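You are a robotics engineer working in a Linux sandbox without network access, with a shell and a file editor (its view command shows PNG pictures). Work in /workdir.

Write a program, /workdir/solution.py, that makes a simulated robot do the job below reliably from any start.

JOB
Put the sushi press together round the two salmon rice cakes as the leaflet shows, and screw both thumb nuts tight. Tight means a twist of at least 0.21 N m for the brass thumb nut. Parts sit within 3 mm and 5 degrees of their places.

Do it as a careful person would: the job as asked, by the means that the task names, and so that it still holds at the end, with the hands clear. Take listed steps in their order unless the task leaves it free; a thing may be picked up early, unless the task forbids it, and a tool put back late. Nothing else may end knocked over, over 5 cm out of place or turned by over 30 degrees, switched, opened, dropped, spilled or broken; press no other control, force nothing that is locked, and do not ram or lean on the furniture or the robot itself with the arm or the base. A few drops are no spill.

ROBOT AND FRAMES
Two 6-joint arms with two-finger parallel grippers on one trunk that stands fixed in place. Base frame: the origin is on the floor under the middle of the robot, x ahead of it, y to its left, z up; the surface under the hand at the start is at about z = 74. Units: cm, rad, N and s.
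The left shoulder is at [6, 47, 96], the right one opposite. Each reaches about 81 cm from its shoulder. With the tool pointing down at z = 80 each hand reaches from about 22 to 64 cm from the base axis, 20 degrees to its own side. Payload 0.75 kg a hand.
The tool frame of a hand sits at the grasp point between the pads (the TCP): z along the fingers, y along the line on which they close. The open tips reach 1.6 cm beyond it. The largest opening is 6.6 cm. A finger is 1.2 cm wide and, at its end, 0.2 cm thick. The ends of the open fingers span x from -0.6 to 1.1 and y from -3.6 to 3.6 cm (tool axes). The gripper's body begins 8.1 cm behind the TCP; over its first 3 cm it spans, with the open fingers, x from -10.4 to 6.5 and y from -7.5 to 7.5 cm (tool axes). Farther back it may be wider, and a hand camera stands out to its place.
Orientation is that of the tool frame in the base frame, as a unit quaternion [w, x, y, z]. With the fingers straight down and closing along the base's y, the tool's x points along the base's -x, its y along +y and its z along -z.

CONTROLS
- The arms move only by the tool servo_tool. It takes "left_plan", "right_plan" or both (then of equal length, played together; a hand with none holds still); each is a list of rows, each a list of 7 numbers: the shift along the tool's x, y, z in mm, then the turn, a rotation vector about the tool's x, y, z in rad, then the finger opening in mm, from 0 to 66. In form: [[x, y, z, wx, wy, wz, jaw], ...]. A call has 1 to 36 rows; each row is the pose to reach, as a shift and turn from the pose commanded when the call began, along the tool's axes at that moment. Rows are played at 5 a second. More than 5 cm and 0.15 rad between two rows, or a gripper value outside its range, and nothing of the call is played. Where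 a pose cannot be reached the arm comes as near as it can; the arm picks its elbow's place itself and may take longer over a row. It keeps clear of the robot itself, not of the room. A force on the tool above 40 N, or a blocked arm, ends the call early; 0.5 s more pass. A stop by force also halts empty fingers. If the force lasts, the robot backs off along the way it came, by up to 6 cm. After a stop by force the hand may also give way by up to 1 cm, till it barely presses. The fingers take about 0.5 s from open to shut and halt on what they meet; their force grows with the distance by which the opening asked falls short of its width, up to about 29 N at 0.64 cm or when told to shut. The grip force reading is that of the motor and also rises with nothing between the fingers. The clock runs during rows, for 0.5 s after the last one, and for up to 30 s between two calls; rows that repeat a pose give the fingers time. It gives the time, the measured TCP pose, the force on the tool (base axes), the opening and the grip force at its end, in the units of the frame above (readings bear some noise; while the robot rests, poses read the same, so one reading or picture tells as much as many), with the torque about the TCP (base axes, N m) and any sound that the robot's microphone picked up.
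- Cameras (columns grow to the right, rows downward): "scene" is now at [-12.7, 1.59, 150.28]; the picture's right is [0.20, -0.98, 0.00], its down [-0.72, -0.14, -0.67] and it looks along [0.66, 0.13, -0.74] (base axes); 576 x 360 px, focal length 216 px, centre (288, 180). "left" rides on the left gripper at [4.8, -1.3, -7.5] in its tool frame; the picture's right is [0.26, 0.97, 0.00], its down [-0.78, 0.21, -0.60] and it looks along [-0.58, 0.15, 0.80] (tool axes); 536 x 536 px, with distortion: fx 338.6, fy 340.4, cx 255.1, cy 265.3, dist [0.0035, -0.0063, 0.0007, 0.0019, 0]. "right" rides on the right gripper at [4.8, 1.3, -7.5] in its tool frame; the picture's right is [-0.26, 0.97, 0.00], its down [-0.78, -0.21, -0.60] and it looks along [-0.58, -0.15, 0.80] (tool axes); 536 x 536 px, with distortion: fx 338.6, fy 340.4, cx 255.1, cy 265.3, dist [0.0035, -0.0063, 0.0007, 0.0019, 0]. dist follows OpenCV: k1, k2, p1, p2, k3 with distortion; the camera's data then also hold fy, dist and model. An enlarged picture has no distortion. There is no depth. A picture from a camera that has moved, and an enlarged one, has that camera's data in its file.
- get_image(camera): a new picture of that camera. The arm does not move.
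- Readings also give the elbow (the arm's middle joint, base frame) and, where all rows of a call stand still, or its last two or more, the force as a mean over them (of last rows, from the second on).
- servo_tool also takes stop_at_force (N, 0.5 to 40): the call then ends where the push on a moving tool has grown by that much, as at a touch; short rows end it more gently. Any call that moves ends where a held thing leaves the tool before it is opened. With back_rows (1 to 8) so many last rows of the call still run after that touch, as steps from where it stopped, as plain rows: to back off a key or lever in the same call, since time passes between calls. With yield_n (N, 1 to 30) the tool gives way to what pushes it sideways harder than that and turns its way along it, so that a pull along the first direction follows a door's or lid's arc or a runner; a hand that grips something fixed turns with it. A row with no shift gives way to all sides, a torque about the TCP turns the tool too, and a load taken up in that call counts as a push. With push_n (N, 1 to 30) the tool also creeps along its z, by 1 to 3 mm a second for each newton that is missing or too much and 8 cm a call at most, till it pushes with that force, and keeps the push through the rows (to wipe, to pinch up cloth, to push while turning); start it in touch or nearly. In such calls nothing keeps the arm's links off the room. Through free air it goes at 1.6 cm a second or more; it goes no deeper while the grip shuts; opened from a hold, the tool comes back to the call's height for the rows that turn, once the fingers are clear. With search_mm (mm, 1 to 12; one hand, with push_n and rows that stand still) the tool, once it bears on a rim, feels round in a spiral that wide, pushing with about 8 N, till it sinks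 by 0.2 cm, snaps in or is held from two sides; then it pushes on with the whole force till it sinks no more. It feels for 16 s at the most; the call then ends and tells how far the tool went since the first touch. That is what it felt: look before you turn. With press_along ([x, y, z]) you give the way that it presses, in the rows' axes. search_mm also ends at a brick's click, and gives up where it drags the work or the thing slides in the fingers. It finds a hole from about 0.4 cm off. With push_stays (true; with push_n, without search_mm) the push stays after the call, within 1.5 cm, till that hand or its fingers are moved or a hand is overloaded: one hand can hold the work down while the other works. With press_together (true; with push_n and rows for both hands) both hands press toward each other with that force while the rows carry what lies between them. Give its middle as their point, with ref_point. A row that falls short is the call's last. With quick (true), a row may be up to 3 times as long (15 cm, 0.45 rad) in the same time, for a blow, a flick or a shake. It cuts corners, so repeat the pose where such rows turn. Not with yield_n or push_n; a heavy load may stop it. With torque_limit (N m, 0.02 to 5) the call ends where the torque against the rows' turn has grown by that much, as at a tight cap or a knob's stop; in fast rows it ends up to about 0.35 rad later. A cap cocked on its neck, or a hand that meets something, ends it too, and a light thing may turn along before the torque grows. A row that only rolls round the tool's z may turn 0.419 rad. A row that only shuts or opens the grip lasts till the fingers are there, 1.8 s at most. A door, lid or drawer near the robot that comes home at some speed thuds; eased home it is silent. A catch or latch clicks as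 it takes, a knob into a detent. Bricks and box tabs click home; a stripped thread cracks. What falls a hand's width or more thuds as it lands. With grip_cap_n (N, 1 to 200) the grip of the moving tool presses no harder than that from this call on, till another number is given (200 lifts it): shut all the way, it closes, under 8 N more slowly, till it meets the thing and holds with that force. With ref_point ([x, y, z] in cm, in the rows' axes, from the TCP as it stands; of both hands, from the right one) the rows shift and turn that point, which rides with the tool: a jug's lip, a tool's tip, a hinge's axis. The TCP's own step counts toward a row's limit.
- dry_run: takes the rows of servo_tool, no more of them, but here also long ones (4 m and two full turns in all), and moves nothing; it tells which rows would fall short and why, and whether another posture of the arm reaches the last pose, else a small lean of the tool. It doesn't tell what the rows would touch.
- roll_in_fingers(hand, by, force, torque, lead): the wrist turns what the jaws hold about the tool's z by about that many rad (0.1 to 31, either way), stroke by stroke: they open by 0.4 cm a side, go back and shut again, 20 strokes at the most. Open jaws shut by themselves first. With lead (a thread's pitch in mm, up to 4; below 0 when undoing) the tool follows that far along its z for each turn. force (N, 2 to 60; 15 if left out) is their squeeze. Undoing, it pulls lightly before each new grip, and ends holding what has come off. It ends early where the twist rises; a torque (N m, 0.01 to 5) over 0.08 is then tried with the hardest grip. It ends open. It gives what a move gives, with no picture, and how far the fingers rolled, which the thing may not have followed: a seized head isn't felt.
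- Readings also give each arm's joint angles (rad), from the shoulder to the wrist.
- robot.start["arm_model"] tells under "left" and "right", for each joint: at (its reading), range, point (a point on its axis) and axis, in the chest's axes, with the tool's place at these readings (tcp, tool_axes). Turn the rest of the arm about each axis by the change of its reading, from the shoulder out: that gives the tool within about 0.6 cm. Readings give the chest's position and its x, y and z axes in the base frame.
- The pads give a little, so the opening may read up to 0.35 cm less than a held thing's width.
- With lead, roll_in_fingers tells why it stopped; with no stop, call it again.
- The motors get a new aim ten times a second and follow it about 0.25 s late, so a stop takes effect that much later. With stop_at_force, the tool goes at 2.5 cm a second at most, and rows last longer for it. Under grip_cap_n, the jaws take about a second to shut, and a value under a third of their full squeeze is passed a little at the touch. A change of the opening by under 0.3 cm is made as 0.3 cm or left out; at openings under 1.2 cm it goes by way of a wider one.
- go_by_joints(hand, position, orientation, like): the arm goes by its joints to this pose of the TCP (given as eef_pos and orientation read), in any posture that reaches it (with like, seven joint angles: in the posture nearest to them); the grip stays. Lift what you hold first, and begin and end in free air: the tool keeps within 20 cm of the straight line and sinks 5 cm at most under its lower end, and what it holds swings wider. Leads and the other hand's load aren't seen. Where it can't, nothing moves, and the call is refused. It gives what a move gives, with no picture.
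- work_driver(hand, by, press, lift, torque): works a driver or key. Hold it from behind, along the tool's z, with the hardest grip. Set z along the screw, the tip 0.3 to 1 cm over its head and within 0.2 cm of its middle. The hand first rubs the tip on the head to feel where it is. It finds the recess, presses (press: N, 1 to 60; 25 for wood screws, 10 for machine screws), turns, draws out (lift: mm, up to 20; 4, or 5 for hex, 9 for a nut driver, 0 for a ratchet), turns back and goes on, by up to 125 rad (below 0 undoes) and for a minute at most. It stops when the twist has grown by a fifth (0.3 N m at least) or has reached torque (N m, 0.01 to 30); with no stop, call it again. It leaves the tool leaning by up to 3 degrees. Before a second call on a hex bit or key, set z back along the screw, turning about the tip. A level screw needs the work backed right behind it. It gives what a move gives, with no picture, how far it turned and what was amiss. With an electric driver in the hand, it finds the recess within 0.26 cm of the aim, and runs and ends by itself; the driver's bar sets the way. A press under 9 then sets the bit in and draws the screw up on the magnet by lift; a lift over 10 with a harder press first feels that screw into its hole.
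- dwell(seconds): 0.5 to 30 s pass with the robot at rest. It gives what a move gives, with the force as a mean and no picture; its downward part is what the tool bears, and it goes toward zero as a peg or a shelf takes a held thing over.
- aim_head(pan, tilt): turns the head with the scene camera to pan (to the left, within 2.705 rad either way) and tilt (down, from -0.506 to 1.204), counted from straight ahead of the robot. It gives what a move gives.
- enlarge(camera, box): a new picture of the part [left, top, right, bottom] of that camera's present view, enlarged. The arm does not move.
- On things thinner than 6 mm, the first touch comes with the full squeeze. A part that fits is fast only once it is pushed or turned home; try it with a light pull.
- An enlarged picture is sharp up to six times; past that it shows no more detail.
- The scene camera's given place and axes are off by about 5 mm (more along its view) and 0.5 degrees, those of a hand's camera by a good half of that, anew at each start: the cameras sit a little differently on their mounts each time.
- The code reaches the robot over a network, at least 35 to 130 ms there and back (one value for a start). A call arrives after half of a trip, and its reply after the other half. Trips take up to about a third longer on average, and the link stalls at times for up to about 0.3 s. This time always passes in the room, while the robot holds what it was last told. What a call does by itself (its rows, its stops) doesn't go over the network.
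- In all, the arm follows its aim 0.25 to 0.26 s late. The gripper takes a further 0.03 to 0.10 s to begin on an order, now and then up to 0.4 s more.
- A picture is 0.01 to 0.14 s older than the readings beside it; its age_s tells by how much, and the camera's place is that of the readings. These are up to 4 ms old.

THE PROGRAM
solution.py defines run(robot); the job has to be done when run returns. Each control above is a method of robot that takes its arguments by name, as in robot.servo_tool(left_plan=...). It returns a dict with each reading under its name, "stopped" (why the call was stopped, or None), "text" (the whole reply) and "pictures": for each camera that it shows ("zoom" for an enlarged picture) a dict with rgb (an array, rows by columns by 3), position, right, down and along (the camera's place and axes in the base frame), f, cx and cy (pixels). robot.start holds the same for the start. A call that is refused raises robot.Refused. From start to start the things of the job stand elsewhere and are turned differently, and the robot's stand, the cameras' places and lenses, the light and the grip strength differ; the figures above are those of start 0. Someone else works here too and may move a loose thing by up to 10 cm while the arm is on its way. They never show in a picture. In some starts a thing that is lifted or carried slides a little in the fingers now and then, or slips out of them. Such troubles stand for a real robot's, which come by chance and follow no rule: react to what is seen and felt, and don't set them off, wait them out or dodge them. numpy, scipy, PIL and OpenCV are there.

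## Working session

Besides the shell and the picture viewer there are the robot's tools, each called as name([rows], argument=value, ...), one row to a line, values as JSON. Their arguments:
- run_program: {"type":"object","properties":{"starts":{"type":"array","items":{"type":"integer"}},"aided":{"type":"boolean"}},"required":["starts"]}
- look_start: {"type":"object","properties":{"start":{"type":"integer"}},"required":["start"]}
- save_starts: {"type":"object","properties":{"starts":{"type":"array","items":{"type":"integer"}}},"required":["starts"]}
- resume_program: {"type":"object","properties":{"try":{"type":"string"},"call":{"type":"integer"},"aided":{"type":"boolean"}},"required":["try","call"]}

Start 0 reads:
time: 0.0
left_eef_pos: [33.96, 9.53, 98.48]
left_orientation: [-0.004, 0.003, 1.0, 0.007]
left_ft_force: [0.1, 0.0, 0.7]
left_ft_torque: [0.04, -0.01, 0.03]
left_width: 6.59
left_finger_force: 0.1
left_joint angles: [0.93, 0.401, 0.0, 1.262, 0.0, 1.494, 0.925]
left_elbow: [16.3, 33.2, 121.3]
right_eef_pos: [32.26, -14.24, 99.85]
right_orientation: [-0.005, -0.002, 1.0, -0.006]
right_ft_force: [-0.7, 0.2, -0.5]
right_ft_torque: [-0.02, 0.03, -0.03]
right_width: 6.59
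right_finger_force: 0.1
right_joint angles: [0.895, 0.229, 0.0, 1.478, 0.0, 1.452, 0.89]
right_elbow: [13.91, -37.21, 123.87]
chest position: [-0.01, -0.02, 96.0]
chest axes: [[1.0, 0.0, 0.0], [0.0, 1.0, 0.0], [0.0, 0.0, 1.0]]
head pan, tilt: [0.195, 0.831]
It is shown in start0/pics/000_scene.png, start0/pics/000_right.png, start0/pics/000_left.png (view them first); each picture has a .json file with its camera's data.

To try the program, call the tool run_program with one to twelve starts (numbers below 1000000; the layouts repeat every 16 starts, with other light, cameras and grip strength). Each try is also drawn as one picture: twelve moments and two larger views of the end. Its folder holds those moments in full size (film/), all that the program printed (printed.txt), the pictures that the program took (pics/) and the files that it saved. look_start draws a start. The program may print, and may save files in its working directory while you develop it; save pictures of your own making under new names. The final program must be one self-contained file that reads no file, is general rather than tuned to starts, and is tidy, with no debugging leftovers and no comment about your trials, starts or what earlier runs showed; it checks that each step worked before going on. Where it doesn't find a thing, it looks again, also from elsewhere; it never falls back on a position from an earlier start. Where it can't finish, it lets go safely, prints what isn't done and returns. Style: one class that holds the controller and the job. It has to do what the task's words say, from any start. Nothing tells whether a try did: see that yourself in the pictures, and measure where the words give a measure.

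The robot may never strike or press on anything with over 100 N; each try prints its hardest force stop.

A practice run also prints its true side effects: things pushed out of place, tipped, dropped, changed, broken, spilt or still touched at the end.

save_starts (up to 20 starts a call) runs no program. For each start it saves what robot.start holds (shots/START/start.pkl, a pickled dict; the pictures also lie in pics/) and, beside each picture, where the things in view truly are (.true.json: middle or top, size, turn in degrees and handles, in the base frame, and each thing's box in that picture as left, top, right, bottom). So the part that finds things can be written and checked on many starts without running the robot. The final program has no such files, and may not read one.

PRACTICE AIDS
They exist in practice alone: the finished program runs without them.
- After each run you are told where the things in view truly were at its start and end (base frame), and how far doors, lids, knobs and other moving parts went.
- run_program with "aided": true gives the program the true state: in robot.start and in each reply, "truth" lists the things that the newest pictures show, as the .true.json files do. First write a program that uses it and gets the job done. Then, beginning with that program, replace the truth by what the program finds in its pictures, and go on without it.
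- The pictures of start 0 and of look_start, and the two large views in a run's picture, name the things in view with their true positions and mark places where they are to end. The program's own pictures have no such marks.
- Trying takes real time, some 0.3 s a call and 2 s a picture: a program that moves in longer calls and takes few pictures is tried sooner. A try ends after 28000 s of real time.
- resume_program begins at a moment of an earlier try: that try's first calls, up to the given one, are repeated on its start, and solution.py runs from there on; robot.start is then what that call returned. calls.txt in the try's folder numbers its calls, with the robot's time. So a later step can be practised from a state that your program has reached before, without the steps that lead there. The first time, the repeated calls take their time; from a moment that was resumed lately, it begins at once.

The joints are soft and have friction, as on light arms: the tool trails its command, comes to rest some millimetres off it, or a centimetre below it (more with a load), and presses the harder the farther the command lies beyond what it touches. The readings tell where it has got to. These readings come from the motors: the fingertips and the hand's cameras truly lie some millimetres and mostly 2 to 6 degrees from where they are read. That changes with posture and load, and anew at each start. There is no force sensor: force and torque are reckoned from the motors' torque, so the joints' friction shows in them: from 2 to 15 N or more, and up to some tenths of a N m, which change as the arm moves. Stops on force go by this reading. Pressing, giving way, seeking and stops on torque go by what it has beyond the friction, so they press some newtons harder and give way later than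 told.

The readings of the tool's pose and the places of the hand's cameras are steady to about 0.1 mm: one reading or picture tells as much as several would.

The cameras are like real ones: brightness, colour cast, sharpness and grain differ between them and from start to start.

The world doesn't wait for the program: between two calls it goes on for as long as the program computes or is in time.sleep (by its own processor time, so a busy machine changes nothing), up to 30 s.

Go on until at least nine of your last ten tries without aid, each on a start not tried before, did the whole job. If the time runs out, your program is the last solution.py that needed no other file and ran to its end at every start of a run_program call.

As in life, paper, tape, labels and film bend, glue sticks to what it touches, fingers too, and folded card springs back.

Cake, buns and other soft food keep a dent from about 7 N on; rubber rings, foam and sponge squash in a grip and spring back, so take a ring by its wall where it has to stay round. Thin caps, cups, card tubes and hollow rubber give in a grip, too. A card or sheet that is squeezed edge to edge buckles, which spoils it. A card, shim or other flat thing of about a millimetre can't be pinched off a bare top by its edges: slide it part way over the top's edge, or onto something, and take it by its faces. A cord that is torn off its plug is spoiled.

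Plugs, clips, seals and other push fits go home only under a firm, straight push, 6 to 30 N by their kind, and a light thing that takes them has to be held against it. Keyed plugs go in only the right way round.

```bash
cd /workdir; ls -laR . | head -50; cat start0/pics/*.json; nproc; free -g; python3 -c "import cv2, scipy, numpy; print(cv2.__version__, scipy.__version__, numpy.__version__)"; pip list 2>/dev/null
```

```text
.:
total 16
drwxr-xr-x  4 agent agent 4096 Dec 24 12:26 .
drwxr-xr-x 22 root  root  4096 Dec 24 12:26 ..
drwxr-xr-x  2 agent agent 4096 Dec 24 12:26 pics
drwxr-xr-x  3 agent agent 4096 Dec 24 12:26 start0

./pics:
total 8
drwxr-xr-x 2 agent agent 4096 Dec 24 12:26 .
drwxr-xr-x 4 agent agent 4096 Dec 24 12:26 ..

./start0:
total 12
drwxr-xr-x 3 agent agent 4096 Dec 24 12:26 .
drwxr-xr-x 4 agent agent 4096 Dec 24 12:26 ..
drwxr-xr-x 2 agent agent 4096 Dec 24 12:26 pics

./start0/pics:
total 948
drwxr-xr-x 2 agent agent   4096 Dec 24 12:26 .
drwxr-xr-x 3 agent agent   4096 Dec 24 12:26 ..
-rw-r--r-- 1 agent agent    271 Jan  1  1970 000_left.json
-rw-r--r-- 1 agent agent 310474 Jan  1  1970 000_left.png
-rw-r--r-- 1 agent agent    276 Jan  1  1970 000_right.json
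-rw-r--r-- 1 agent agent 351358 Jan  1  1970 000_right.png
-rw-r--r-- 1 agent agent    194 Jan  1  1970 000_scene.json
-rw-r--r-- 1 agent agent 283700 Jan  1  1970 000_scene.png
{"position": [29.18, 8.1, 106.01], "right": [-0.2499, 0.9682, 0.0148], "down": [0.783, 0.1931, 0.5913], "along": [0.5696, 0.1593, -0.8063], "f": 338.6, "cx": 255.1, "cy": 265.3, "fy": 340.4, "dist": [0.0035, -0.0063, 0.0007, 0.0019, 0], "model": "radial", "age_s": 0.022}{"position": [27.53, -12.89, 107.38], "right": [0.2542, 0.967, -0.0171], "down": [0.7823, -0.1951, 0.5915], "along": [0.5686, -0.1638, -0.8061], "f": 338.6, "cx": 255.1, "cy": 265.3, "fy": 340.4, "dist": [0.0035, -0.0063, 0.0007, 0.0019, 0], "model": "radial", "age_s": 0.047}{"position": [-12.7, 1.59, 150.28], "right": [0.1951, -0.9808, 0.0], "down": [-0.7243, -0.144, -0.6743], "along": [0.6613, 0.1315, -0.7385], "f": 216.2, "cx": 288.0, "cy": 180.0, "age_s": 0.039}2
               total        used        free      shared  buff/cache   available
Mem:               3           0           3           0           0           3
Swap:              0           0           0
4.12.0 1.16.1 2.3.5
```

View /workdir/start0/pics/000_scene.png

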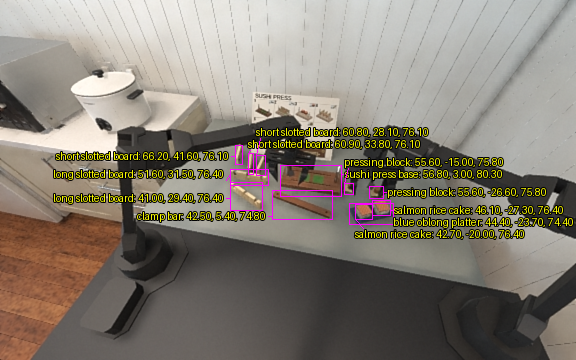

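View /workdir/start0/pics/000_right.png

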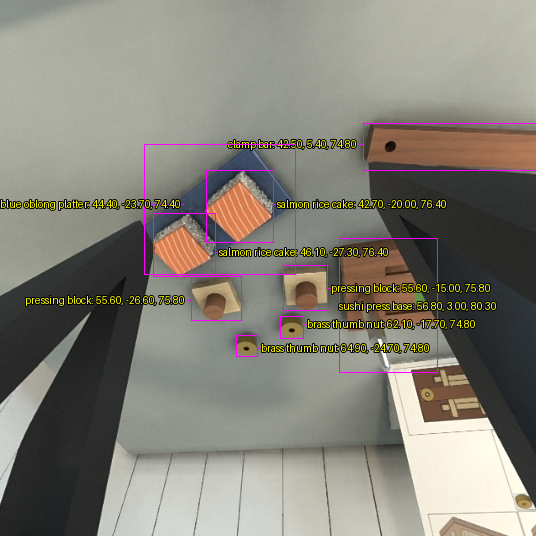

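View /workdir/start0/pics/000_left.png

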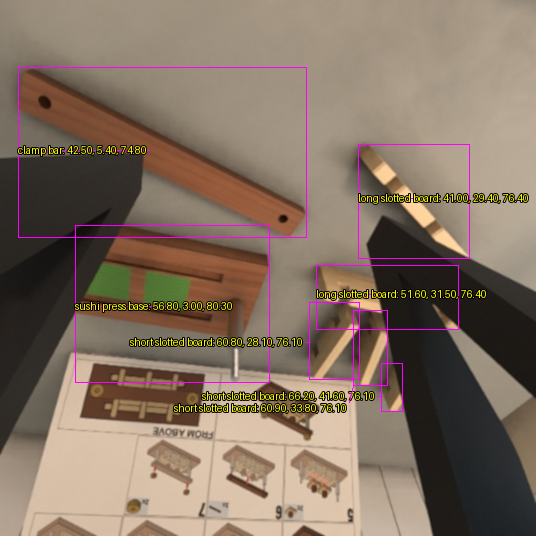

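save_starts(starts=[0,1,2,3,4,5,6,7,8,9,10,11,12,13,14,15])

```text
shots/0: start.pkl, pics/000_scene.true.json, pics/000_right.true.json, pics/000_left.true.json
shots/1: start.pkl, pics/000_scene.true.json, pics/000_right.true.json, pics/000_left.true.json
shots/2: start.pkl, pics/000_scene.true.json, pics/000_right.true.json, pics/000_left.true.json
shots/3: start.pkl, pics/000_scene.true.json, pics/000_right.true.json, pics/000_left.true.json
shots/4: start.pkl, pics/000_scene.true.json, pics/000_right.true.json, pics/000_left.true.json
shots/5: start.pkl, pics/000_scene.true.json, pics/000_right.true.json, pics/000_left.true.json
shots/6: start.pkl, pics/000_scene.true.json, pics/000_right.true.json, pics/000_left.true.json
shots/7: start.pkl, pics/000_scene.true.json, pics/000_right.true.json, pics/000_left.true.json
shots/8: start.pkl, pics/000_scene.true.json, pics/000_right.true.json, pics/000_left.true.json
shots/9: start.pkl, pics/000_scene.true.json, pics/000_right.true.json, pics/000_left.true.json
shots/10: start.pkl, pics/000_scene.true.json, pics/000_right.true.json, pics/000_left.true.json
shots/11: start.pkl, pics/000_scene.true.json, pics/000_right.true.json, pics/000_left.true.json
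shots/12: start.pkl, pics/000_scene.true.json, pics/000_right.true.json, pics/000_left.true.json
shots/13: start.pkl, pics/000_scene.true.json, pics/000_right.true.json, pics/000_left.true.json
shots/14: start.pkl, pics/000_scene.true.json, pics/000_right.true.json, pics/000_left.true.json
shots/15: start.pkl, pics/000_scene.true.json, pics/000_right.true.json, pics/000_left.true.json
```

look_start(start=1)

```text
time: 0.0
left_eef_pos: [27.71, 8.04, 106.96]
left_orientation: [-0.005, 0.002, 1.0, 0.005]
left_ft_force: [-0.6, -1.1, 0.1]
left_ft_torque: [0.02, 0.01, 0.01]
left_width: 6.59
left_finger_force: 0.0
left_joint angles: [1.059, 0.325, 0.0, 1.1, 0.005, 1.733, 1.056]
left_elbow: [13.39, 33.7, 122.49]
right_eef_pos: [32.42, -13.85, 101.03]
right_orientation: [-0.004, -0.003, 1.0, -0.006]
right_ft_force: [0.1, 0.1, 1.0]
right_ft_torque: [-0.01, -0.01, 0.02]
right_width: 6.59
right_finger_force: 0.1
right_joint angles: [0.897, 0.237, 0.0, 1.426, 0.0, 1.494, 0.892]
right_elbow: [14.0, -37.01, 123.8]
chest position: [0.01, -0.01, 96.0]
chest axes: [[1.0, 0.0, 0.0], [0.0, 1.0, 0.0], [0.0, 0.0, 1.0]]
head pan, tilt: [-0.122, 0.909]
pictures: runs/002_start1/pics/000_scene.png, runs/002_start1/pics/000_right.png, runs/002_start1/pics/000_left.png
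```

```bash
cd /workdir; ls -R shots/0 runs; cat shots/0/pics/000_scene.true.json; echo; cat shots/0/pics/000_right.true.json; python3 -c "
import pickle
d=pickle.load(open('shots/0/start.pkl','rb'))
for k,v in d.items():
    if k=='pictures':
        for c,p in v.items(): print(c,{a:(b if a!='rgb' else b.shape) for a,b in p.items()})
    else: print(k,repr(v))
"
```

```text
runs:
002_start1

runs/002_start1:
pics

runs/002_start1/pics:
000_left.json
000_left.png
000_right.json
000_right.png
000_scene.json
000_scene.png

shots/0:
pics
start.pkl

shots/0/pics:
000_left.json
000_left.png
000_left.true.json
000_right.json
000_right.png
000_right.true.json
000_scene.json
000_scene.png
000_scene.true.json
{"time_s": 0.0, "things": [{"name": "sushi press base", "centre": [56.8, 3.0, 80.3], "size": [27.0, 12.0, 12.6], "yaw": -90.0, "tilt": 0, "foot_top_z": [74.0, 86.6], "box": [280, 165, 341, 196]}, {"name": "long slotted board", "centre": [41.0, 29.4, 76.4], "size": [17.6, 1.2, 4.8], "yaw": -117.0, "tilt": 0, "foot_top_z": [74.0, 78.8], "box": [230, 182, 262, 210]}, {"name": "salmon rice cake", "centre": [42.7, -20.0, 76.4], "size": [4.7, 4.7, 3.2], "yaw": -61.0, "tilt": 0, "foot_top_z": [74.8, 78.0], "box": [355, 204, 372, 219]}, {"name": "pressing block", "centre": [55.6, -15.0, 75.8], "size": [5.0, 5.0, 3.6], "yaw": -94.0, "tilt": 0, "foot_top_z": [74.0, 77.6], "box": [344, 183, 353, 194]}, {"name": "long slotted board", "centre": [51.6, 31.5, 76.4], "size": [17.6, 1.2, 4.8], "yaw": -92.0, "tilt": 0, "foot_top_z": [74.0, 78.8], "box": [230, 169, 268, 185]}, {"name": "salmon rice cake", "centre": [46.1, -27.3, 76.4], "size": [4.7, 4.7, 3.2], "yaw": -68.0, "tilt": 0, "foot_top_z": [74.8, 78.0], "box": [372, 200, 390, 215]}, {"name": "pressing block", "centre": [55.6, -26.6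, 75.8], "size": [5.0, 5.0, 3.6], "yaw": -86.0, "tilt": 0, "foot_top_z": [74.0, 77.6], "box": [369, 186, 383, 198]}, {"name": "short slotted board", "centre": [66.2, 41.6, 76.1], "size": [10.8, 1.2, 4.2], "yaw": 10.0, "tilt": 0, "foot_top_z": [74.0, 78.2], "box": [235, 145, 242, 164]}, {"name": "short slotted board", "centre": [60.9, 33.8, 76.1], "size": [10.8, 1.2, 4.2], "yaw": 13.0, "tilt": 0, "foot_top_z": [74.0, 78.2], "box": [248, 153, 253, 174]}, {"name": "short slotted board", "centre": [60.8, 28.1, 76.1], "size": [10.8, 1.2, 4.2], "yaw": -3.0, "tilt": 0, "foot_top_z": [74.0, 78.2], "box": [256, 155, 265, 175]}, {"name": "clamp bar", "centre": [42.5, 5.4, 74.8], "size": [26.0, 3.0, 1.6], "yaw": -104.0, "tilt": 0, "foot_top_z": [74.0, 75.6], "box": [272, 190, 332, 219]}, {"name": "brass thumb nut", "centre": [62.1, -17.7, 74.8], "size": [3.0, 3.0, 1.7], "yaw": 89.0, "tilt": 0, "foot_top_z": [74.0, 75.7]}, {"name": "brass thumb nut", "centre": [64.9, -24.7, 74.8], "size": [3.0, 3.0, 1.7], "yaw": 55.0, "tilt": 0, "foot_top_z": [74.0, 75.7]}, {"name": "blue oblong platter", "centre": [44.4, -23.7, 74.4], "size": [16.5, 7.8, 0.8], "yaw": -65.0, "tilt": 0, "foot_top_z": [74.0, 74.8], "box": [349, 203, 393, 224]}]}
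{"time_s": 0.0, "things": [{"name": "sushi press base", "centre": [56.8, 3.0, 80.3], "size": [27.0, 12.0, 12.6], "yaw": -90.0, "tilt": 0, "foot_top_z": [74.0, 86.6], "box": [339, 238, 437, 372]}, {"name": "long slotted board", "centre": [41.0, 29.4, 76.4], "size": [17.6, 1.2, 4.8], "yaw": -117.0, "tilt": 0, "foot_top_z": [74.0, 78.8]}, {"name": "salmon rice cake", "centre": [42.7, -20.0, 76.4], "size": [4.7, 4.7, 3.2], "yaw": -61.0, "tilt": 0, "foot_top_z": [74.8, 78.0], "box": [206, 170, 273, 242]}, {"name": "pressing block", "centre": [55.6, -15.0, 75.8], "size": [5.0, 5.0, 3.6], "yaw": -94.0, "tilt": 0, "foot_top_z": [74.0, 77.6], "box": [283, 265, 327, 310]}, {"name": "long slotted board", "centre": [51.6, 31.5, 76.4], "size": [17.6, 1.2, 4.8], "yaw": -92.0, "tilt": 0, "foot_top_z": [74.0, 78.8]}, {"name": "salmon rice cake", "centre": [46.1, -27.3, 76.4], "size": [4.7, 4.7, 3.2], "yaw": -68.0, "tilt": 0, "foot_top_z": [74.8, 78.0], "box": [153, 213, 215, 276]}, {"name": "pressing block", "centre": [55.6, -26.6, 75.8], "size": [5.0, 5.0, 3.6], "yaw": -86.0, "tilt": 0, "foot_top_z": [74.0, 77.6], "box": [191, 276, 241, 320]}, {"name": "short slotted board", "centre": [66.2, 41.6, 76.1], "size": [10.8, 1.2, 4.2], "yaw": 10.0, "tilt": 0, "foot_top_z": [74.0, 78.2]}, {"name": "short slotted board", "centre": [60.9, 33.8, 76.1], "size": [10.8, 1.2, 4.2], "yaw": 13.0, "tilt": 0, "foot_top_z": [74.0, 78.2]}, {"name": "short slotted board", "centre": [60.8, 28.1, 76.1], "size": [10.8, 1.2, 4.2], "yaw": -3.0, "tilt": 0, "foot_top_z": [74.0, 78.2]}, {"name": "clamp bar", "centre": [42.5, 5.4, 74.8], "size": [26.0, 3.0, 1.6], "yaw": -104.0, "tilt": 0, "foot_top_z": [74.0, 75.6], "box": [363, 123, 538, 170]}, {"name": "brass thumb nut", "centre": [62.1, -17.7, 74.8], "size": [3.0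, 3.0, 1.7], "yaw": 89.0, "tilt": 0, "foot_top_z": [74.0, 75.7], "box": [280, 316, 303, 338]}, {"name": "brass thumb nut", "centre": [64.9, -24.7, 74.8], "size": [3.0, 3.0, 1.7], "yaw": 55.0, "tilt": 0, "foot_top_z": [74.0, 75.7], "box": [236, 335, 257, 356]}, {"name": "blue oblong platter", "centre": [44.4, -23.7, 74.4], "size": [16.5, 7.8, 0.8], "yaw": -65.0, "tilt": 0, "foot_top_z": [74.0, 74.8], "box": [144, 144, 295, 274]}]}stopped None
text 'time: 0.0\nleft_eef_pos: [33.96, 9.53, 98.48]\nleft_orientation: [-0.004, 0.003, 1.0, 0.007]\nleft_ft_force: [0.1, 0.0, 0.7]\nleft_ft_torque: [0.04, -0.01, 0.03]\nleft_width: 6.59\nleft_finger_force: 0.1\nleft_joint angles: [0.93, 0.401, 0.0, 1.262, 0.0, 1.494, 0.925]\nleft_elbow: [16.3, 33.2, 121.3]\nright_eef_pos: [32.26, -14.24, 99.85]\nright_orientation: [-0.005, -0.002, 1.0, -0.006]\nright_ft_force: [-0.7, 0.2, -0.5]\nright_ft_torque: [-0.02, 0.03, -0.03]\nright_width: 6.59\nright_finger_force: 0.1\nright_joint angles: [0.895, 0.229, 0.0, 1.478, 0.0, 1.452, 0.89]\nright_elbow: [13.91, -37.21, 123.87]\nchest position: [-0.01, -0.02, 96.0]\nchest axes: [[1.0, 0.0, 0.0], [0.0, 1.0, 0.0], [0.0, 0.0, 1.0]]\nhead pan, tilt: [0.195, 0.831]'
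time 0.0
left_eef_pos [33.96, 9.53, 98.48]
left_orientation [-0.004, 0.003, 1.0, 0.007]
left_ft_force [0.1, 0.0, 0.7]
left_ft_torque [0.04, -0.01, 0.03]
left_width 6.59
left_finger_force 0.1
left_joint angles [0.93, 0.401, 0.0, 1.262, 0.0, 1.494, 0.925]
left_elbow [16.3, 33.2, 121.3]
right_eef_pos [32.26, -14.24, 99.85]
right_orientation [-0.005, -0.002, 1.0, -0.006]
right_ft_force [-0.7, 0.2, -0.5]
right_ft_torque [-0.02, 0.03, -0.03]
right_width 6.59
right_finger_force 0.1
right_joint angles [0.895, 0.229, 0.0, 1.478, 0.0, 1.452, 0.89]
right_elbow [13.91, -37.21, 123.87]
chest position [-0.01, -0.02, 96.0]
chest axes [[1.0, 0.0, 0.0], [0.0, 1.0, 0.0], [0.0, 0.0, 1.0]]
head pan, tilt [0.195, 0.831]
scene {'position': array([-12.7 ,   1.59, 150.28]), 'right': array([ 0.1951, -0.9808,  0.    ]), 'down': array([-0.7243, -0.144 , -0.6743]), 'along': array([ 0.6613,  0.1315, -0.7385]), 'f': 216.2, 'cx': 288.0, 'cy': 180.0, 'age_s': 0.039, 'rgb': (360, 576, 3)}
right {'position': array([ 27.53, -12.89, 107.38]), 'right': array([ 0.2542,  0.967 , -0.0171]), 'down': array([ 0.7823, -0.1951,  0.5915]), 'along': array([ 0.5686, -0.1638, -0.8061]), 'f': 338.6, 'cx': 255.1, 'cy': 265.3, 'fy': 340.4, 'dist': array([ 0.0035, -0.0063,  0.0007,  0.0019,  0.    ]), 'model': 'radial', 'age_s': 0.047, 'rgb': (536, 536, 3)}
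left {'position': array([ 29.18,   8.1 , 106.01]), 'right': array([-0.2499,  0.9682,  0.0148]), 'down': array([0.783 , 0.1931, 0.5913]), 'along': array([ 0.5696,  0.1593, -0.8063]), 'f': 338.6, 'cx': 255.1, 'cy': 265.3, 'fy': 340.4, 'dist': array([ 0.0035, -0.0063,  0.0007,  0.0019,  0.    ]), 'model': 'radial', 'age_s': 0.022, 'rgb': (536, 536, 3)}
arm_model {'left': {'at': [0.93009, 0.40212, 0.0, 1.2624, -0.00035, 1.49418, 0.92468], 'range': [[-3.05433, 3.05433], [-1.81514, 1.22173], [0.0, 0.0], [0.03491, 3.10669], [-3.05433, 3.05433], [-1.8326, 2.19911], [-3.05433, 3.05433]], 'point': [[6.0, 47.0, -4.8], [6.0, 47.0, 0.0], [6.0, 47.0, 0.0], [16.3, 33.19, 25.28], [28.2, 17.23, 23.4], [34.15, 9.25, 22.46], [34.05, 9.4, 11.99]], 'axis': [[0.0, 0.0, -1.0], [0.8016, 0.5978, 0.0], [0.0, 0.0, 0.0], [0.8016, 0.5978, 0.0], [-0.5952, 0.7981, 0.0937], [0.8016, 0.5978, 0.0004], [0.01, -0.014, 0.9999]], 'slides': [False, False, False, False, False, False, False], 'tcp': [33.96, 9.53, 2.49], 'tool_axes': [[-0.9999, 0.0044, 0.0092], [0.0046, 0.9999, 0.014], [-0.0092, 0.014, -0.9999]]}, 'right': {'at': [0.89483, 0.22811, 0.0, 1.47812, 0.0, 1.45194, 0.89064], 'range': [[-3.05433, 3.05433], [-1.81514, 1.22173], [0.0, 0.0], [0.03491, 3.10669], [-3.05433, 3.05433], [-1.8326, 2.19911], [-3.05433, 3.05433]], 'point': [[6.0, -47.0, -4.81], [6.0, -47.0, 0.0], [6.0, -47.0, 0.0], [13.87, -37.18, 27.88], [26.27, -21.72, 25.17], [32.47, -13.99, 23.82], [32.36, -14.13, 13.35]], 'axis': [[0.0, 0.0, 1.0], [-0.7801, 0.6256, 0.0], [0.0, 0.0, 0.0], [-0.7801, 0.6256, 0.0], [0.6199, 0.773, -0.1352], [-0.7801, 0.6256, -0.0001], [-0.0104, -0.013, -0.9999]], 'slides': [False, False, False, False, False, False, False], 'tcp': [32.27, -14.25, 3.85], 'tool_axes': [[-0.9999, -0.0033, 0.0096], [-0.0035, 0.9999,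 -0.013], [-0.0096, -0.013, -0.9999]]}}
```

View /workdir/runs/002_start1/pics/000_scene.png

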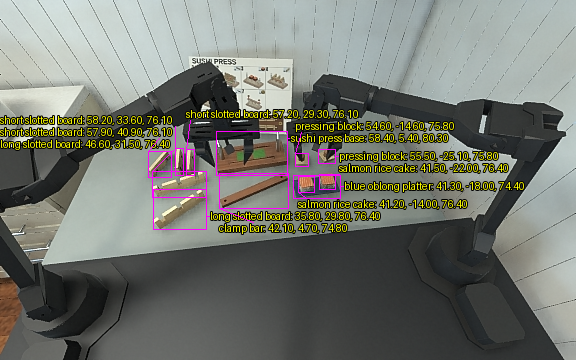

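```bash
cd /workdir; python3 -c "
import json,pickle
for s in range(16):
    t=json.load(open(f'shots/{s}/pics/000_scene.true.json'))['things']
    d=pickle.load(open(f'shots/{s}/start.pkl','rb'))
    print('--',s,d['left_eef_pos'],d['right_eef_pos'],d['head pan, tilt'],d['pictures']['scene']['position'],d['pictures']['scene']['f'],d['pictures']['left']['f'], d['chest position'], d['arm_model']['left']['point'][1])
    t.sort(key=lambda a:a['name'])
    print('; '.join('%s %s %s y%d'%(a['name'].split()[0][:5]+a['name'].split()[-1][:3],a['centre'],a['size'] if s<3 else '',a['yaw']) for a in t))
"
python3 -c "
from PIL import Image
W=Image.new('RGB',(576*3,360*4))
for i in range(12):
    W.paste(Image.open(f'/workdir/shots/{i}/pics/000_scene.png'),((i%3)*576,(i//3)*360))
W.save('/tmp/m.png')
"
```

```text
-- 0 [33.96, 9.53, 98.48] [32.26, -14.24, 99.85] [0.195, 0.831] [-12.7    1.59 150.28] 216.2 338.6 [-0.01, -0.02, 96.0] [6.0, 47.0, 0.0]
bluepla [44.4, -23.7, 74.4] [16.5, 7.8, 0.8] y-65; brassnut [62.1, -17.7, 74.8] [3.0, 3.0, 1.7] y89; brassnut [64.9, -24.7, 74.8] [3.0, 3.0, 1.7] y55; clampbar [42.5, 5.4, 74.8] [26.0, 3.0, 1.6] y-104; longboa [41.0, 29.4, 76.4] [17.6, 1.2, 4.8] y-117; longboa [51.6, 31.5, 76.4] [17.6, 1.2, 4.8] y-92; pressblo [55.6, -15.0, 75.8] [5.0, 5.0, 3.6] y-94; pressblo [55.6, -26.6, 75.8] [5.0, 5.0, 3.6] y-86; salmocak [42.7, -20.0, 76.4] [4.7, 4.7, 3.2] y-61; salmocak [46.1, -27.3, 76.4] [4.7, 4.7, 3.2] y-68; shortboa [66.2, 41.6, 76.1] [10.8, 1.2, 4.2] y10; shortboa [60.9, 33.8, 76.1] [10.8, 1.2, 4.2] y13; shortboa [60.8, 28.1, 76.1] [10.8, 1.2, 4.2] y-3; sushibas [56.8, 3.0, 80.3] [27.0, 12.0, 12.6] y-90
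-- 1 [27.71, 8.04, 106.96] [32.42, -13.85, 101.03] [-0.122, 0.909] [-13.03  -0.94 149.65] 250.6 338.6 [0.01, -0.01, 96.0] [6.0, 47.0, 0.0]
bluepla [41.3, -18.0, 74.4] [16.5, 7.8, 0.8] y-88; brassnut [65.8, -16.2, 74.8] [3.0, 3.0, 1.7] y96; brassnut [70.0, -26.0, 74.8] [3.0, 3.0, 1.7] y69; clampbar [42.1, 4.7, 74.8] [26.0, 3.0, 1.6] y-68; longboa [35.8, 29.8, 76.4] [17.6, 1.2, 4.8] y-53; longboa [46.6, 31.5, 76.4] [17.6, 1.2, 4.8] y-73; pressblo [54.6, -14.6, 75.8] [5.0, 5.0, 3.6] y-97; pressblo [55.5, -25.1, 75.8] [5.0, 5.0, 3.6] y-72; salmocak [41.2, -14.0, 76.4] [4.7, 4.7, 3.2] y-84; salmocak [41.5, -22.0, 76.4] [4.7, 4.7, 3.2] y-91; shortboa [57.9, 40.9, 76.1] [10.8, 1.2, 4.2] y-25; shortboa [58.2, 33.6, 76.1] [10.8, 1.2, 4.2] y4; shortboa [57.2, 29.3, 76.1] [10.8, 1.2, 4.2] y3; sushibas [58.4, 5.4, 80.3] [27.0, 12.0, 12.6] y-86
-- 2 [32.74, 13.34, 100.88] [40.65, -24.99, 98.4] [0.131, 0.822] [-12.57   1.07 150.35] 290.2 338.6 [0.0, -0.01, 95.99] [6.0, 47.0, 0.0]
bluepla [41.0, -20.4, 74.4] [16.5, 7.8, 0.8] y-108; brassnut [62.9, -16.2, 74.8] [3.0, 3.0, 1.7] y104; brassnut [62.6, -27.5, 74.8] [3.0, 3.0, 1.7] y107; clampbar [42.4, 3.4, 74.8] [26.0, 3.0, 1.6] y-99; longboa [44.5, 28.2, 76.4] [17.6, 1.2, 4.8] y-88; longboa [49.3, 33.2, 76.4] [17.6, 1.2, 4.8] y-88; pressblo [54.9, -13.8, 75.8] [5.0, 5.0, 3.6] y-94; pressblo [55.9, -24.4, 75.8] [5.0, 5.0, 3.6] y-93; salmocak [42.2, -16.6, 76.4] [4.7, 4.7, 3.2] y-104; salmocak [39.8, -24.2, 76.4] [4.7, 4.7, 3.2] y-111; shortboa [64.6, 41.6, 76.1] [10.8, 1.2, 4.2] y-5; shortboa [63.9, 36.4, 76.1] [10.8, 1.2, 4.2] y2; shortboa [65.6, 23.0, 76.1] [10.8, 1.2, 4.2] y-2; sushibas [57.9, 5.5, 80.3] [27.0, 12.0, 12.6] y-77
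-- 3 [32.63, 13.53, 99.12] [39.42, -23.25, 100.56] [0.328, 0.944] [-13.59   2.42 149.4 ] 252.1 338.6 [0.0, -0.0, 96.0] [6.0, 47.0, 0.0]
bluepla [40.1, -22.7, 74.4]  y-61; brassnut [62.9, -17.9, 74.8]  y113; brassnut [64.4, -23.2, 74.8]  y85; clampbar [43.6, 2.1, 74.8]  y-71; longboa [39.6, 26.5, 76.4]  y-83; longboa [48.7, 34.0, 76.4]  y-108; pressblo [55.0, -15.8, 75.8]  y-74; pressblo [54.6, -28.2, 75.8]  y-68; salmocak [38.2, -19.2, 76.4]  y-57; salmocak [42.1, -26.2, 76.4]  y-64; shortboa [64.4, 42.3, 76.1]  y20; shortboa [67.4, 31.2, 76.1]  y6; shortboa [54.1, 21.4, 76.1]  y5; sushibas [57.3, 5.0, 80.3]  y-90
-- 4 [27.86, 7.67, 107.59] [38.05, -17.02, 98.92] [0.29, 0.935] [-13.46   2.16 149.46] 294.6 338.6 [-0.0, -0.0, 96.01] [6.0, 47.0, 0.0]
bluepla [46.8, -22.9, 74.4]  y-86; brassnut [64.4, -13.8, 74.8]  y68; brassnut [64.6, -22.3, 74.8]  y76; clampbar [40.2, 8.6, 74.8]  y-81; leafllea [78.5, -4.5, 87.3]  y-90; longboa [43.8, 34.4, 76.4]  y-78; longboa [50.6, 31.2, 76.4]  y-86; pressblo [55.9, -14.7, 75.8]  y-104; pressblo [57.9, -27.0, 75.8]  y-115; salmocak [46.5, -18.9, 76.4]  y-82; salmocak [47.1, -26.9, 76.4]  y-89; shortboa [61.7, 38.1, 76.1]  y-15; shortboa [65.1, 31.9, 76.1]  y19; shortboa [61.3, 24.6, 76.1]  y14; sushibas [56.0, 5.7, 80.3]  y-74
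-- 5 [27.68, 8.22, 105.42] [34.92, -22.84, 99.51] [-0.065, 0.731] [-12.08  -0.55 151.12] 279.4 338.6 [0.01, 0.0, 95.99] [6.0, 47.0, 0.0]
bluepla [44.6, -25.2, 74.4]  y-76; brassnut [62.3, -16.0, 74.8]  y101; brassnut [67.6, -23.1, 74.8]  y63; clampbar [39.9, 8.9, 74.8]  y-76; longboa [37.1, 33.7, 76.4]  y-102; longboa [48.7, 32.0, 76.4]  y-102; pressblo [56.2, -14.3, 75.8]  y-82; pressblo [58.0, -28.2, 75.8]  y-97; salmocak [43.7, -21.4, 76.4]  y-72; salmocak [45.6, -29.1, 76.4]  y-79; shortboa [63.5, 42.0, 76.1]  y34; shortboa [69.3, 34.2, 76.1]  y5; shortboa [60.0, 24.1, 76.1]  y30; sushibas [55.8, 4.6, 80.3]  y-85
-- 6 [34.52, 69.44, 106.28] [31.4, -16.15, 105.46] [0.267, 1.004] [-13.82   1.88 148.96] 269.6 338.6 [0.01, 0.0, 95.98] [6.0, 47.0, 0.0]
bluepla [34.4, -18.5, 74.4]  y-101; brassnut [62.1, -19.2, 74.8]  y93; brassnut [61.9, -26.3, 74.8]  y92; clampbar [40.7, 5.0, 74.8]  y-72; longboa [41.0, 31.6, 76.4]  y-66; longboa [50.1, 33.5, 76.4]  y-83; pressblo [46.0, -16.8, 75.8]  y-125; pressblo [55.2, -22.4, 75.8]  y-104; salmocak [35.1, -14.6, 76.4]  y-97; salmocak [33.6, -22.4, 76.4]  y-104; shortboa [65.9, 39.6, 76.1]  y4; shortboa [65.3, 31.6, 76.1]  y-15; shortboa [59.2, 25.7, 76.1]  y15; sushibas [57.4, 5.8, 80.3]  y-84
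-- 7 [33.61, 10.74, 100.26] [29.97, -18.77, 108.83] [0.04, 0.935] [-13.14   0.31 149.46] 265.1 338.6 [0.01, 0.0, 95.99] [6.0, 47.0, 0.0]
bluepla [39.4, -20.0, 74.4]  y-95; brassnut [63.6, -13.5, 74.8]  y114; brassnut [64.8, -24.6, 74.8]  y111; clampbar [42.0, 4.9, 74.8]  y-95; longboa [35.6, 30.7, 76.4]  y-124; longboa [49.3, 32.9, 76.4]  y-90; pressblo [54.4, -15.2, 75.8]  y-87; pressblo [58.5, -25.4, 75.8]  y-96; salmocak [39.8, -16.1, 76.4]  y-91; salmocak [39.1, -24.0, 76.4]  y-98; shortboa [72.4, 35.6, 76.1]  y-36; shortboa [57.8, 37.4, 76.1]  y-20; shortboa [61.4, 24.2, 76.1]  y17; sushibas [53.2, 4.8, 80.3]  y-89
-- 8 [33.08, 12.09, 98.26] [36.04, -21.06, 105.76] [0.037, 1.019] [-13.67   0.25 148.84] 262.1 338.6 [0.01, -0.0, 96.0] [6.0, 47.0, 0.0]
bluepla [34.5, -11.0, 74.4]  y-97; brassnut [63.0, -16.9, 74.8]  y90; brassnut [71.7, -22.9, 74.8]  y53; clampbar [43.2, 3.8, 74.8]  y-88; longboa [41.9, 31.6, 76.4]  y-58; longboa [50.9, 33.8, 76.4]  y-83; pressblo [46.0, -18.2, 75.8]  y-89; pressblo [54.1, -16.0, 75.8]  y-116; salmocak [35.0, -7.0, 76.4]  y-93; salmocak [34.0, -14.9, 76.4]  y-100; shortboa [64.2, 38.3, 76.1]  y-10; shortboa [65.4, 30.8, 76.1]  y-6; shortboa [59.6, 25.8, 76.1]  y3; sushibas [56.8, 5.6, 80.3]  y-101
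-- 9 [32.66, 13.4, 103.81] [35.64, -21.68, 100.58] [0.122, 0.942] [-13.23   0.92 149.4 ] 263.2 338.6 [0.0, -0.01, 95.99] [6.0, 47.0, 0.0]
bluepla [41.7, -22.5, 74.4]  y-71; brassnut [62.7, -16.1, 74.8]  y113; brassnut [68.7, -19.0, 74.8]  y64; clampbar [40.0, 4.5, 74.8]  y-77; longboa [33.9, 32.0, 76.4]  y-86; longboa [41.1, 29.6, 76.4]  y-82; pressblo [54.0, -17.0, 75.8]  y-98; pressblo [55.5, -25.4, 75.8]  y-79; salmocak [40.4, -18.7, 76.4]  y-67; salmocak [43.0, -26.2, 76.4]  y-74; shortboa [56.1, 39.1, 76.1]  y-1; shortboa [66.3, 23.1, 76.1]  y3; shortboa [51.1, 31.4, 76.1]  y-11; sushibas [58.5, 4.5, 80.3]  y-60
-- 10 [38.45, 16.06, 95.73] [31.48, -15.86, 102.78] [0.346, 1.018] [-14.07   2.38 148.85] 230.3 338.6 [-0.01, -0.01, 96.0] [6.0, 47.0, 0.0]
bluepla [38.3, -20.9, 74.4]  y-72; brassnut [64.5, -15.8, 74.8]  y89; brassnut [71.3, -21.2, 74.8]  y73; clampbar [40.2, 7.4, 74.8]  y-66; longboa [43.6, 36.6, 76.4]  y-99; longboa [49.9, 35.0, 76.4]  y-92; pressblo [51.5, -16.6, 75.8]  y-66; pressblo [57.9, -26.4, 75.8]  y-70; salmocak [37.1, -17.1, 76.4]  y-68; salmocak [39.5, -24.7, 76.4]  y-75; shortboa [63.4, 37.2, 76.1]  y-6; shortboa [61.4, 22.5, 76.1]  y16; shortboa [58.8, 31.0, 76.1]  y-6; sushibas [57.2, 4.4, 80.3]  y-94
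-- 11 [38.83, 15.2, 95.72] [34.86, -22.98, 104.1] [0.096, 0.775] [-12.3    0.8  150.74] 285.7 338.6 [0.01, 0.02, 96.01] [6.0, 47.0, 0.0]
bluepla [43.2, -24.6, 74.4]  y-112; brassnut [64.4, -17.0, 74.8]  y86; brassnut [71.4, -26.0, 74.8]  y91; clampbar [44.0, 8.6, 74.8]  y-103; longboa [43.6, 31.8, 76.4]  y-73; longboa [52.0, 34.5, 76.4]  y-93; pressblo [54.3, -16.7, 75.8]  y-99; pressblo [55.5, -28.3, 75.8]  y-109; salmocak [44.7, -20.9, 76.4]  y-108; salmocak [41.7, -28.3, 76.4]  y-115; shortboa [61.4, 43.2, 76.1]  y5; shortboa [60.6, 33.8, 76.1]  y-28; shortboa [61.0, 26.7, 76.1]  y14; sushibas [57.3, 4.3, 80.3]  y-85
-- 12 [32.31, 14.19, 99.34] [32.45, -13.94, 104.13] [0.138, 0.719] [-12.1    1.19 151.21] 255.5 338.6 [-0.0, 0.01, 96.0] [6.0, 47.0, 0.0]
bluepla [38.0, -19.5, 74.4]  y-106; brassnut [66.6, -15.0, 74.8]  y64; brassnut [65.3, -27.3, 74.8]  y79; clampbar [40.5, 5.3, 74.8]  y-99; longboa [44.8, 37.5, 76.4]  y-82; longboa [52.1, 36.7, 76.4]  y-89; pressblo [53.1, -12.8, 75.8]  y-94; pressblo [56.7, -24.1, 75.8]  y-82; salmocak [39.1, -15.6, 76.4]  y-102; salmocak [36.9, -23.3, 76.4]  y-109; shortboa [61.7, 40.7, 76.1]  y16; shortboa [66.3, 33.9, 76.1]  y15; shortboa [60.8, 27.4, 76.1]  y10; sushibas [55.1, 7.8, 80.3]  y-101
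-- 13 [33.44, 11.08, 100.06] [26.51, -11.33, 107.94] [0.115, 0.925] [-13.12   0.88 149.54] 240.7 338.6 [-0.01, 0.0, 95.99] [6.0, 47.0, 0.0]
bluepla [40.3, -23.4, 74.4]  y-93; brassnut [64.3, -14.2, 74.8]  y120; brassnut [62.8, -24.8, 74.8]  y67; clampbar [39.8, 6.4, 74.8]  y-92; longboa [33.9, 25.6, 76.4]  y-94; longboa [48.0, 32.0, 76.4]  y-65; pressblo [53.0, -16.8, 75.8]  y-82; pressblo [54.7, -27.5, 75.8]  y-61; salmocak [40.5, -19.4, 76.4]  y-89; salmocak [40.1, -27.4, 76.4]  y-96; shortboa [53.1, 42.9, 76.1]  y-1; shortboa [62.7, 33.8, 76.1]  y21; shortboa [62.9, 27.9, 76.1]  y9; sushibas [58.1, 6.5, 80.3]  y-104
-- 14 [34.27, 8.36, 103.56] [37.44, -18.26, 99.94] [0.279, 0.747] [-12.47   2.36 150.97] 281.5 338.6 [0.02, -0.01, 96.01] [6.0, 47.0, 0.0]
bluepla [44.5, -24.8, 74.4]  y-72; brassnut [63.3, -17.8, 74.8]  y122; brassnut [64.0, -25.6, 74.8]  y103; clampbar [39.1, 1.2, 74.8]  y-105; longboa [31.2, 23.6, 76.4]  y-122; longboa [48.5, 30.0, 76.4]  y-76; pressblo [55.0, -17.1, 75.8]  y-89; pressblo [56.6, -24.7, 75.8]  y-86; salmocak [43.3, -21.0, 76.4]  y-68; salmocak [45.8, -28.6, 76.4]  y-75; shortboa [51.5, 42.9, 76.1]  y-13; shortboa [58.2, 30.8, 76.1]  y6; shortboa [59.6, 23.0, 76.1]  y10; sushibas [57.4, 5.4, 80.3]  y-101
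-- 15 [37.82, 17.63, 100.41] [31.49, -16.0, 107.37] [-0.037, 0.974] [-13.38  -0.27 149.17] 287.6 338.6 [0.02, 0.01, 96.0] [6.0, 47.0, 0.0]
bluepla [45.6, -23.9, 74.4]  y-90; brassnut [62.5, -13.6, 74.8]  y119; brassnut [62.4, -21.7, 74.8]  y81; clampbar [43.0, 0.2, 74.8]  y-100; longboa [32.0, 27.6, 76.4]  y-61; longboa [48.2, 31.3, 76.4]  y-113; pressblo [55.3, -15.4, 75.8]  y-83; pressblo [54.3, -24.5, 75.8]  y-90; salmocak [45.6, -19.9, 76.4]  y-86; salmocak [45.6, -27.9, 76.4]  y-93; shortboa [60.8, 39.0, 76.1]  y-2; shortboa [67.0, 23.7, 76.1]  y1; shortboa [59.2, 28.6, 76.1]  y1; sushibas [58.2, 4.7, 80.3]  y-103
```

View /tmp/m.png

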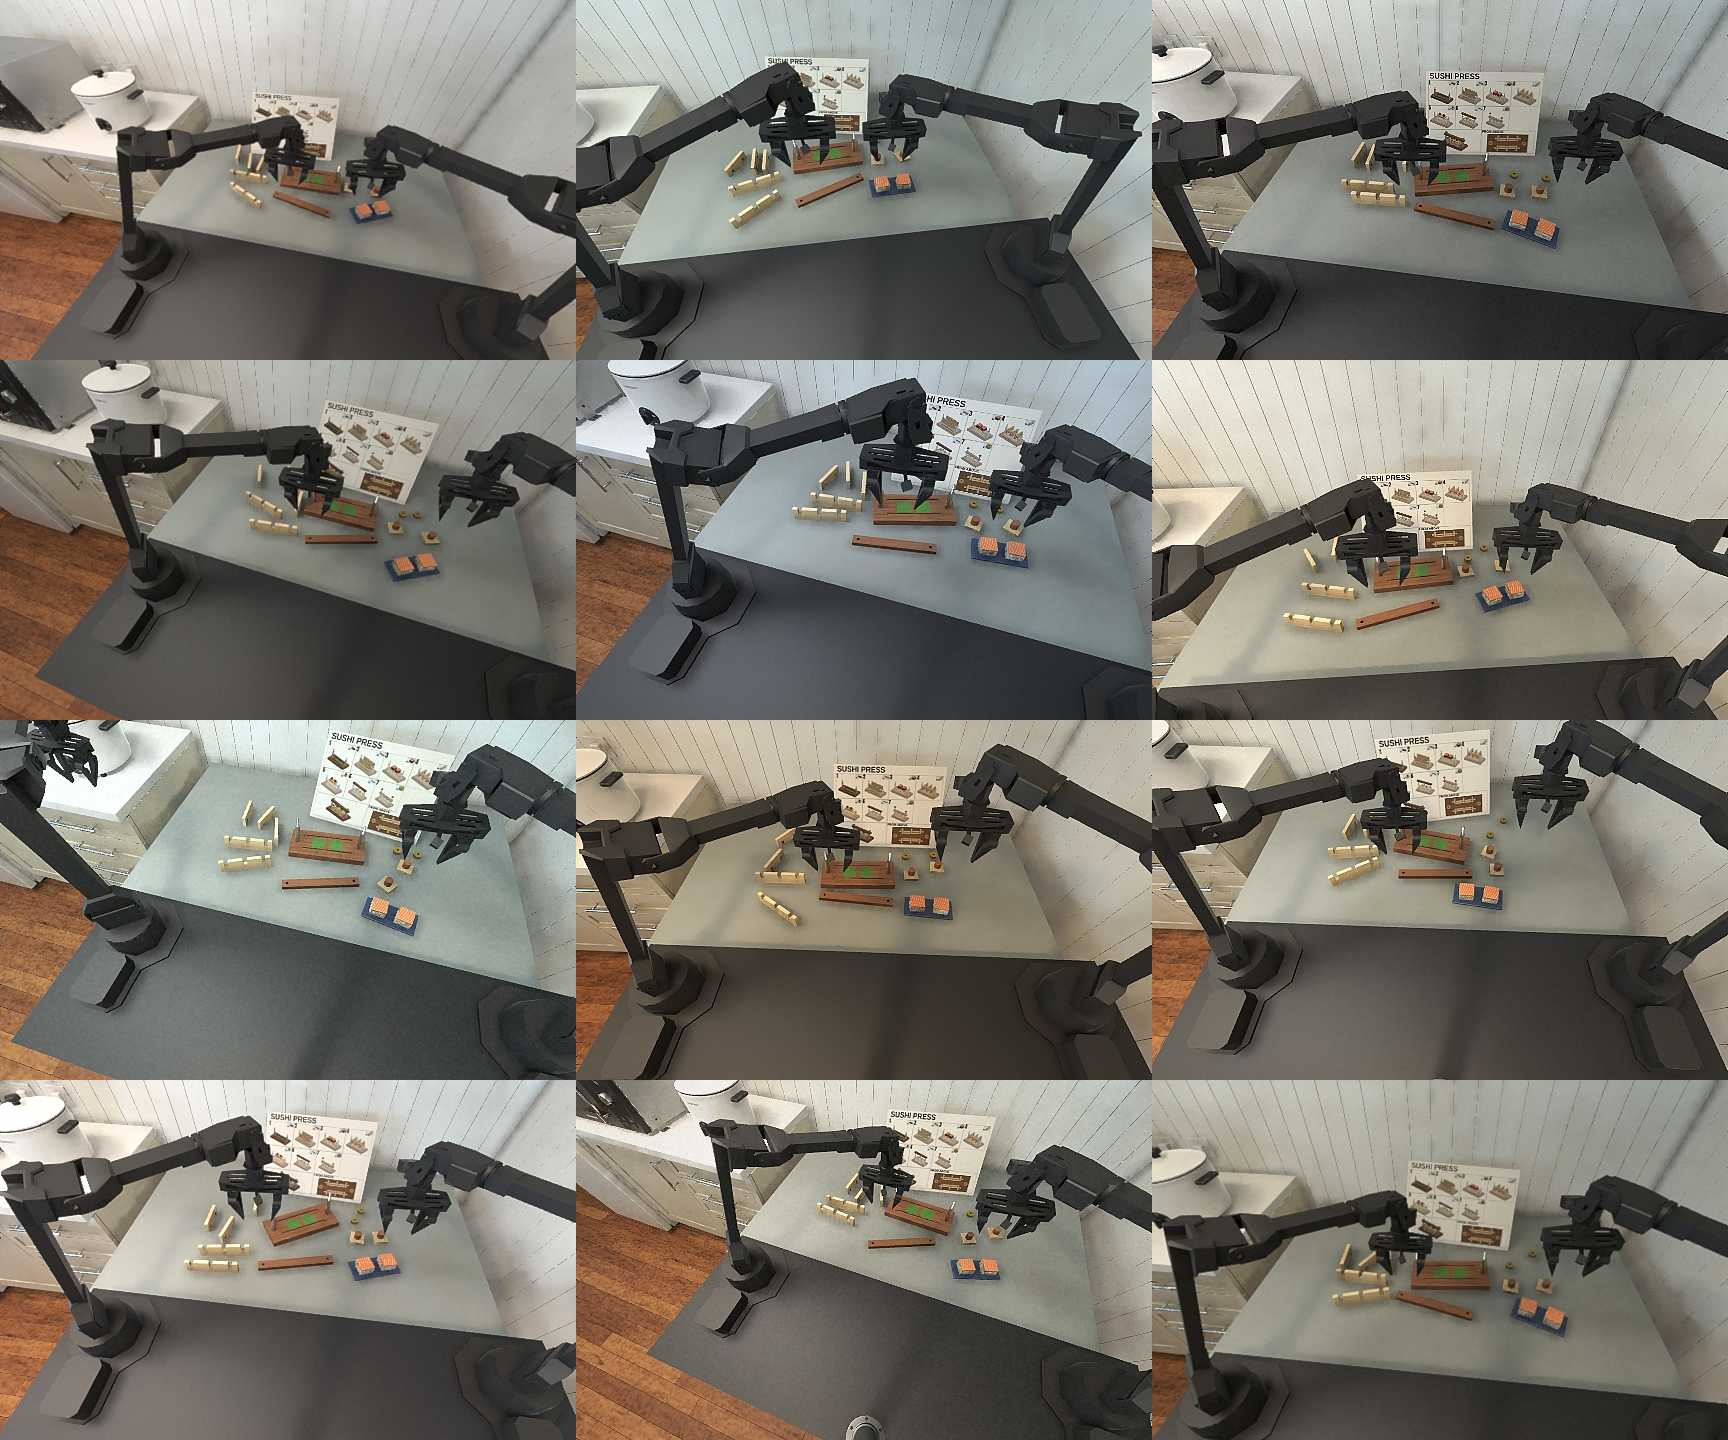

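```bash
cd /workdir; cat > solution.py <<'EOF'
import numpy as np, os, sys, json, pickle, time
from scipy.spatial.transform import Rotation as Rot
def q2R(q): return Rot.from_quat([q[1],q[2],q[3],q[0]]).as_matrix()
def R2q(R):
    x,y,z,w=Rot.from_matrix(R).as_quat(); return [w,x,y,z]
def down(yaw):
    return Rot.from_euler('z',yaw).as_matrix()@np.diag([-1.,1,-1])
def run(robot):
    print(os.getcwd(), os.listdir('.'), os.path.exists('/workdir'), [a for a in dir(robot) if a[0]!='_'])
    print(json.dumps(robot.start.get('truth')))
    r=robot.go_by_joints(hand='left',position=[30,50,100],orientation=R2q(down(0)))
    print(r['text'])
    r=robot.go_by_joints(hand='right',position=[30,-50,100],orientation=R2q(down(0)))
    print(r['text'], r.keys())
    r=robot.aim_head(pan=0.0,tilt=0.75)
    print(r['text'], r.keys(), r['pictures'].keys())
    r=robot.get_image(camera='scene')
    p=r['pictures']['scene']
    def proj(P):
        d=np.array(P)-p['position']; z=d@p['along']
        return p['cx']+p['f']*(d@p['right'])/z, p['cy']+p['f']*(d@p['down'])/z
    def zoom(P,w,h):
        u,v=proj(P)
        r=robot.enlarge(camera='scene',box=[int(u-w/2),int(v-h/2),int(u+w/2),int(v+h/2)])
        z=r['pictures']['zoom']
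        print(r['text'],{k:(v if k!='rgb' else v.shape) for k,v in z.items()})
    zoom([78,-4.5,88],110,90)
    zoom([80,4,93],60,50)
    zoom([80,-13,93],60,50)
    zoom([76,4,82],60,50)
    zoom([76,-13,82],60,50)
    zoom([57,3,76],96,60)
    zoom([52,31,76],110,90)
    zoom([52,-21,76],96,80)
    zoom([52,5,76],280,140)
EOF
```

```text
(no output)
```

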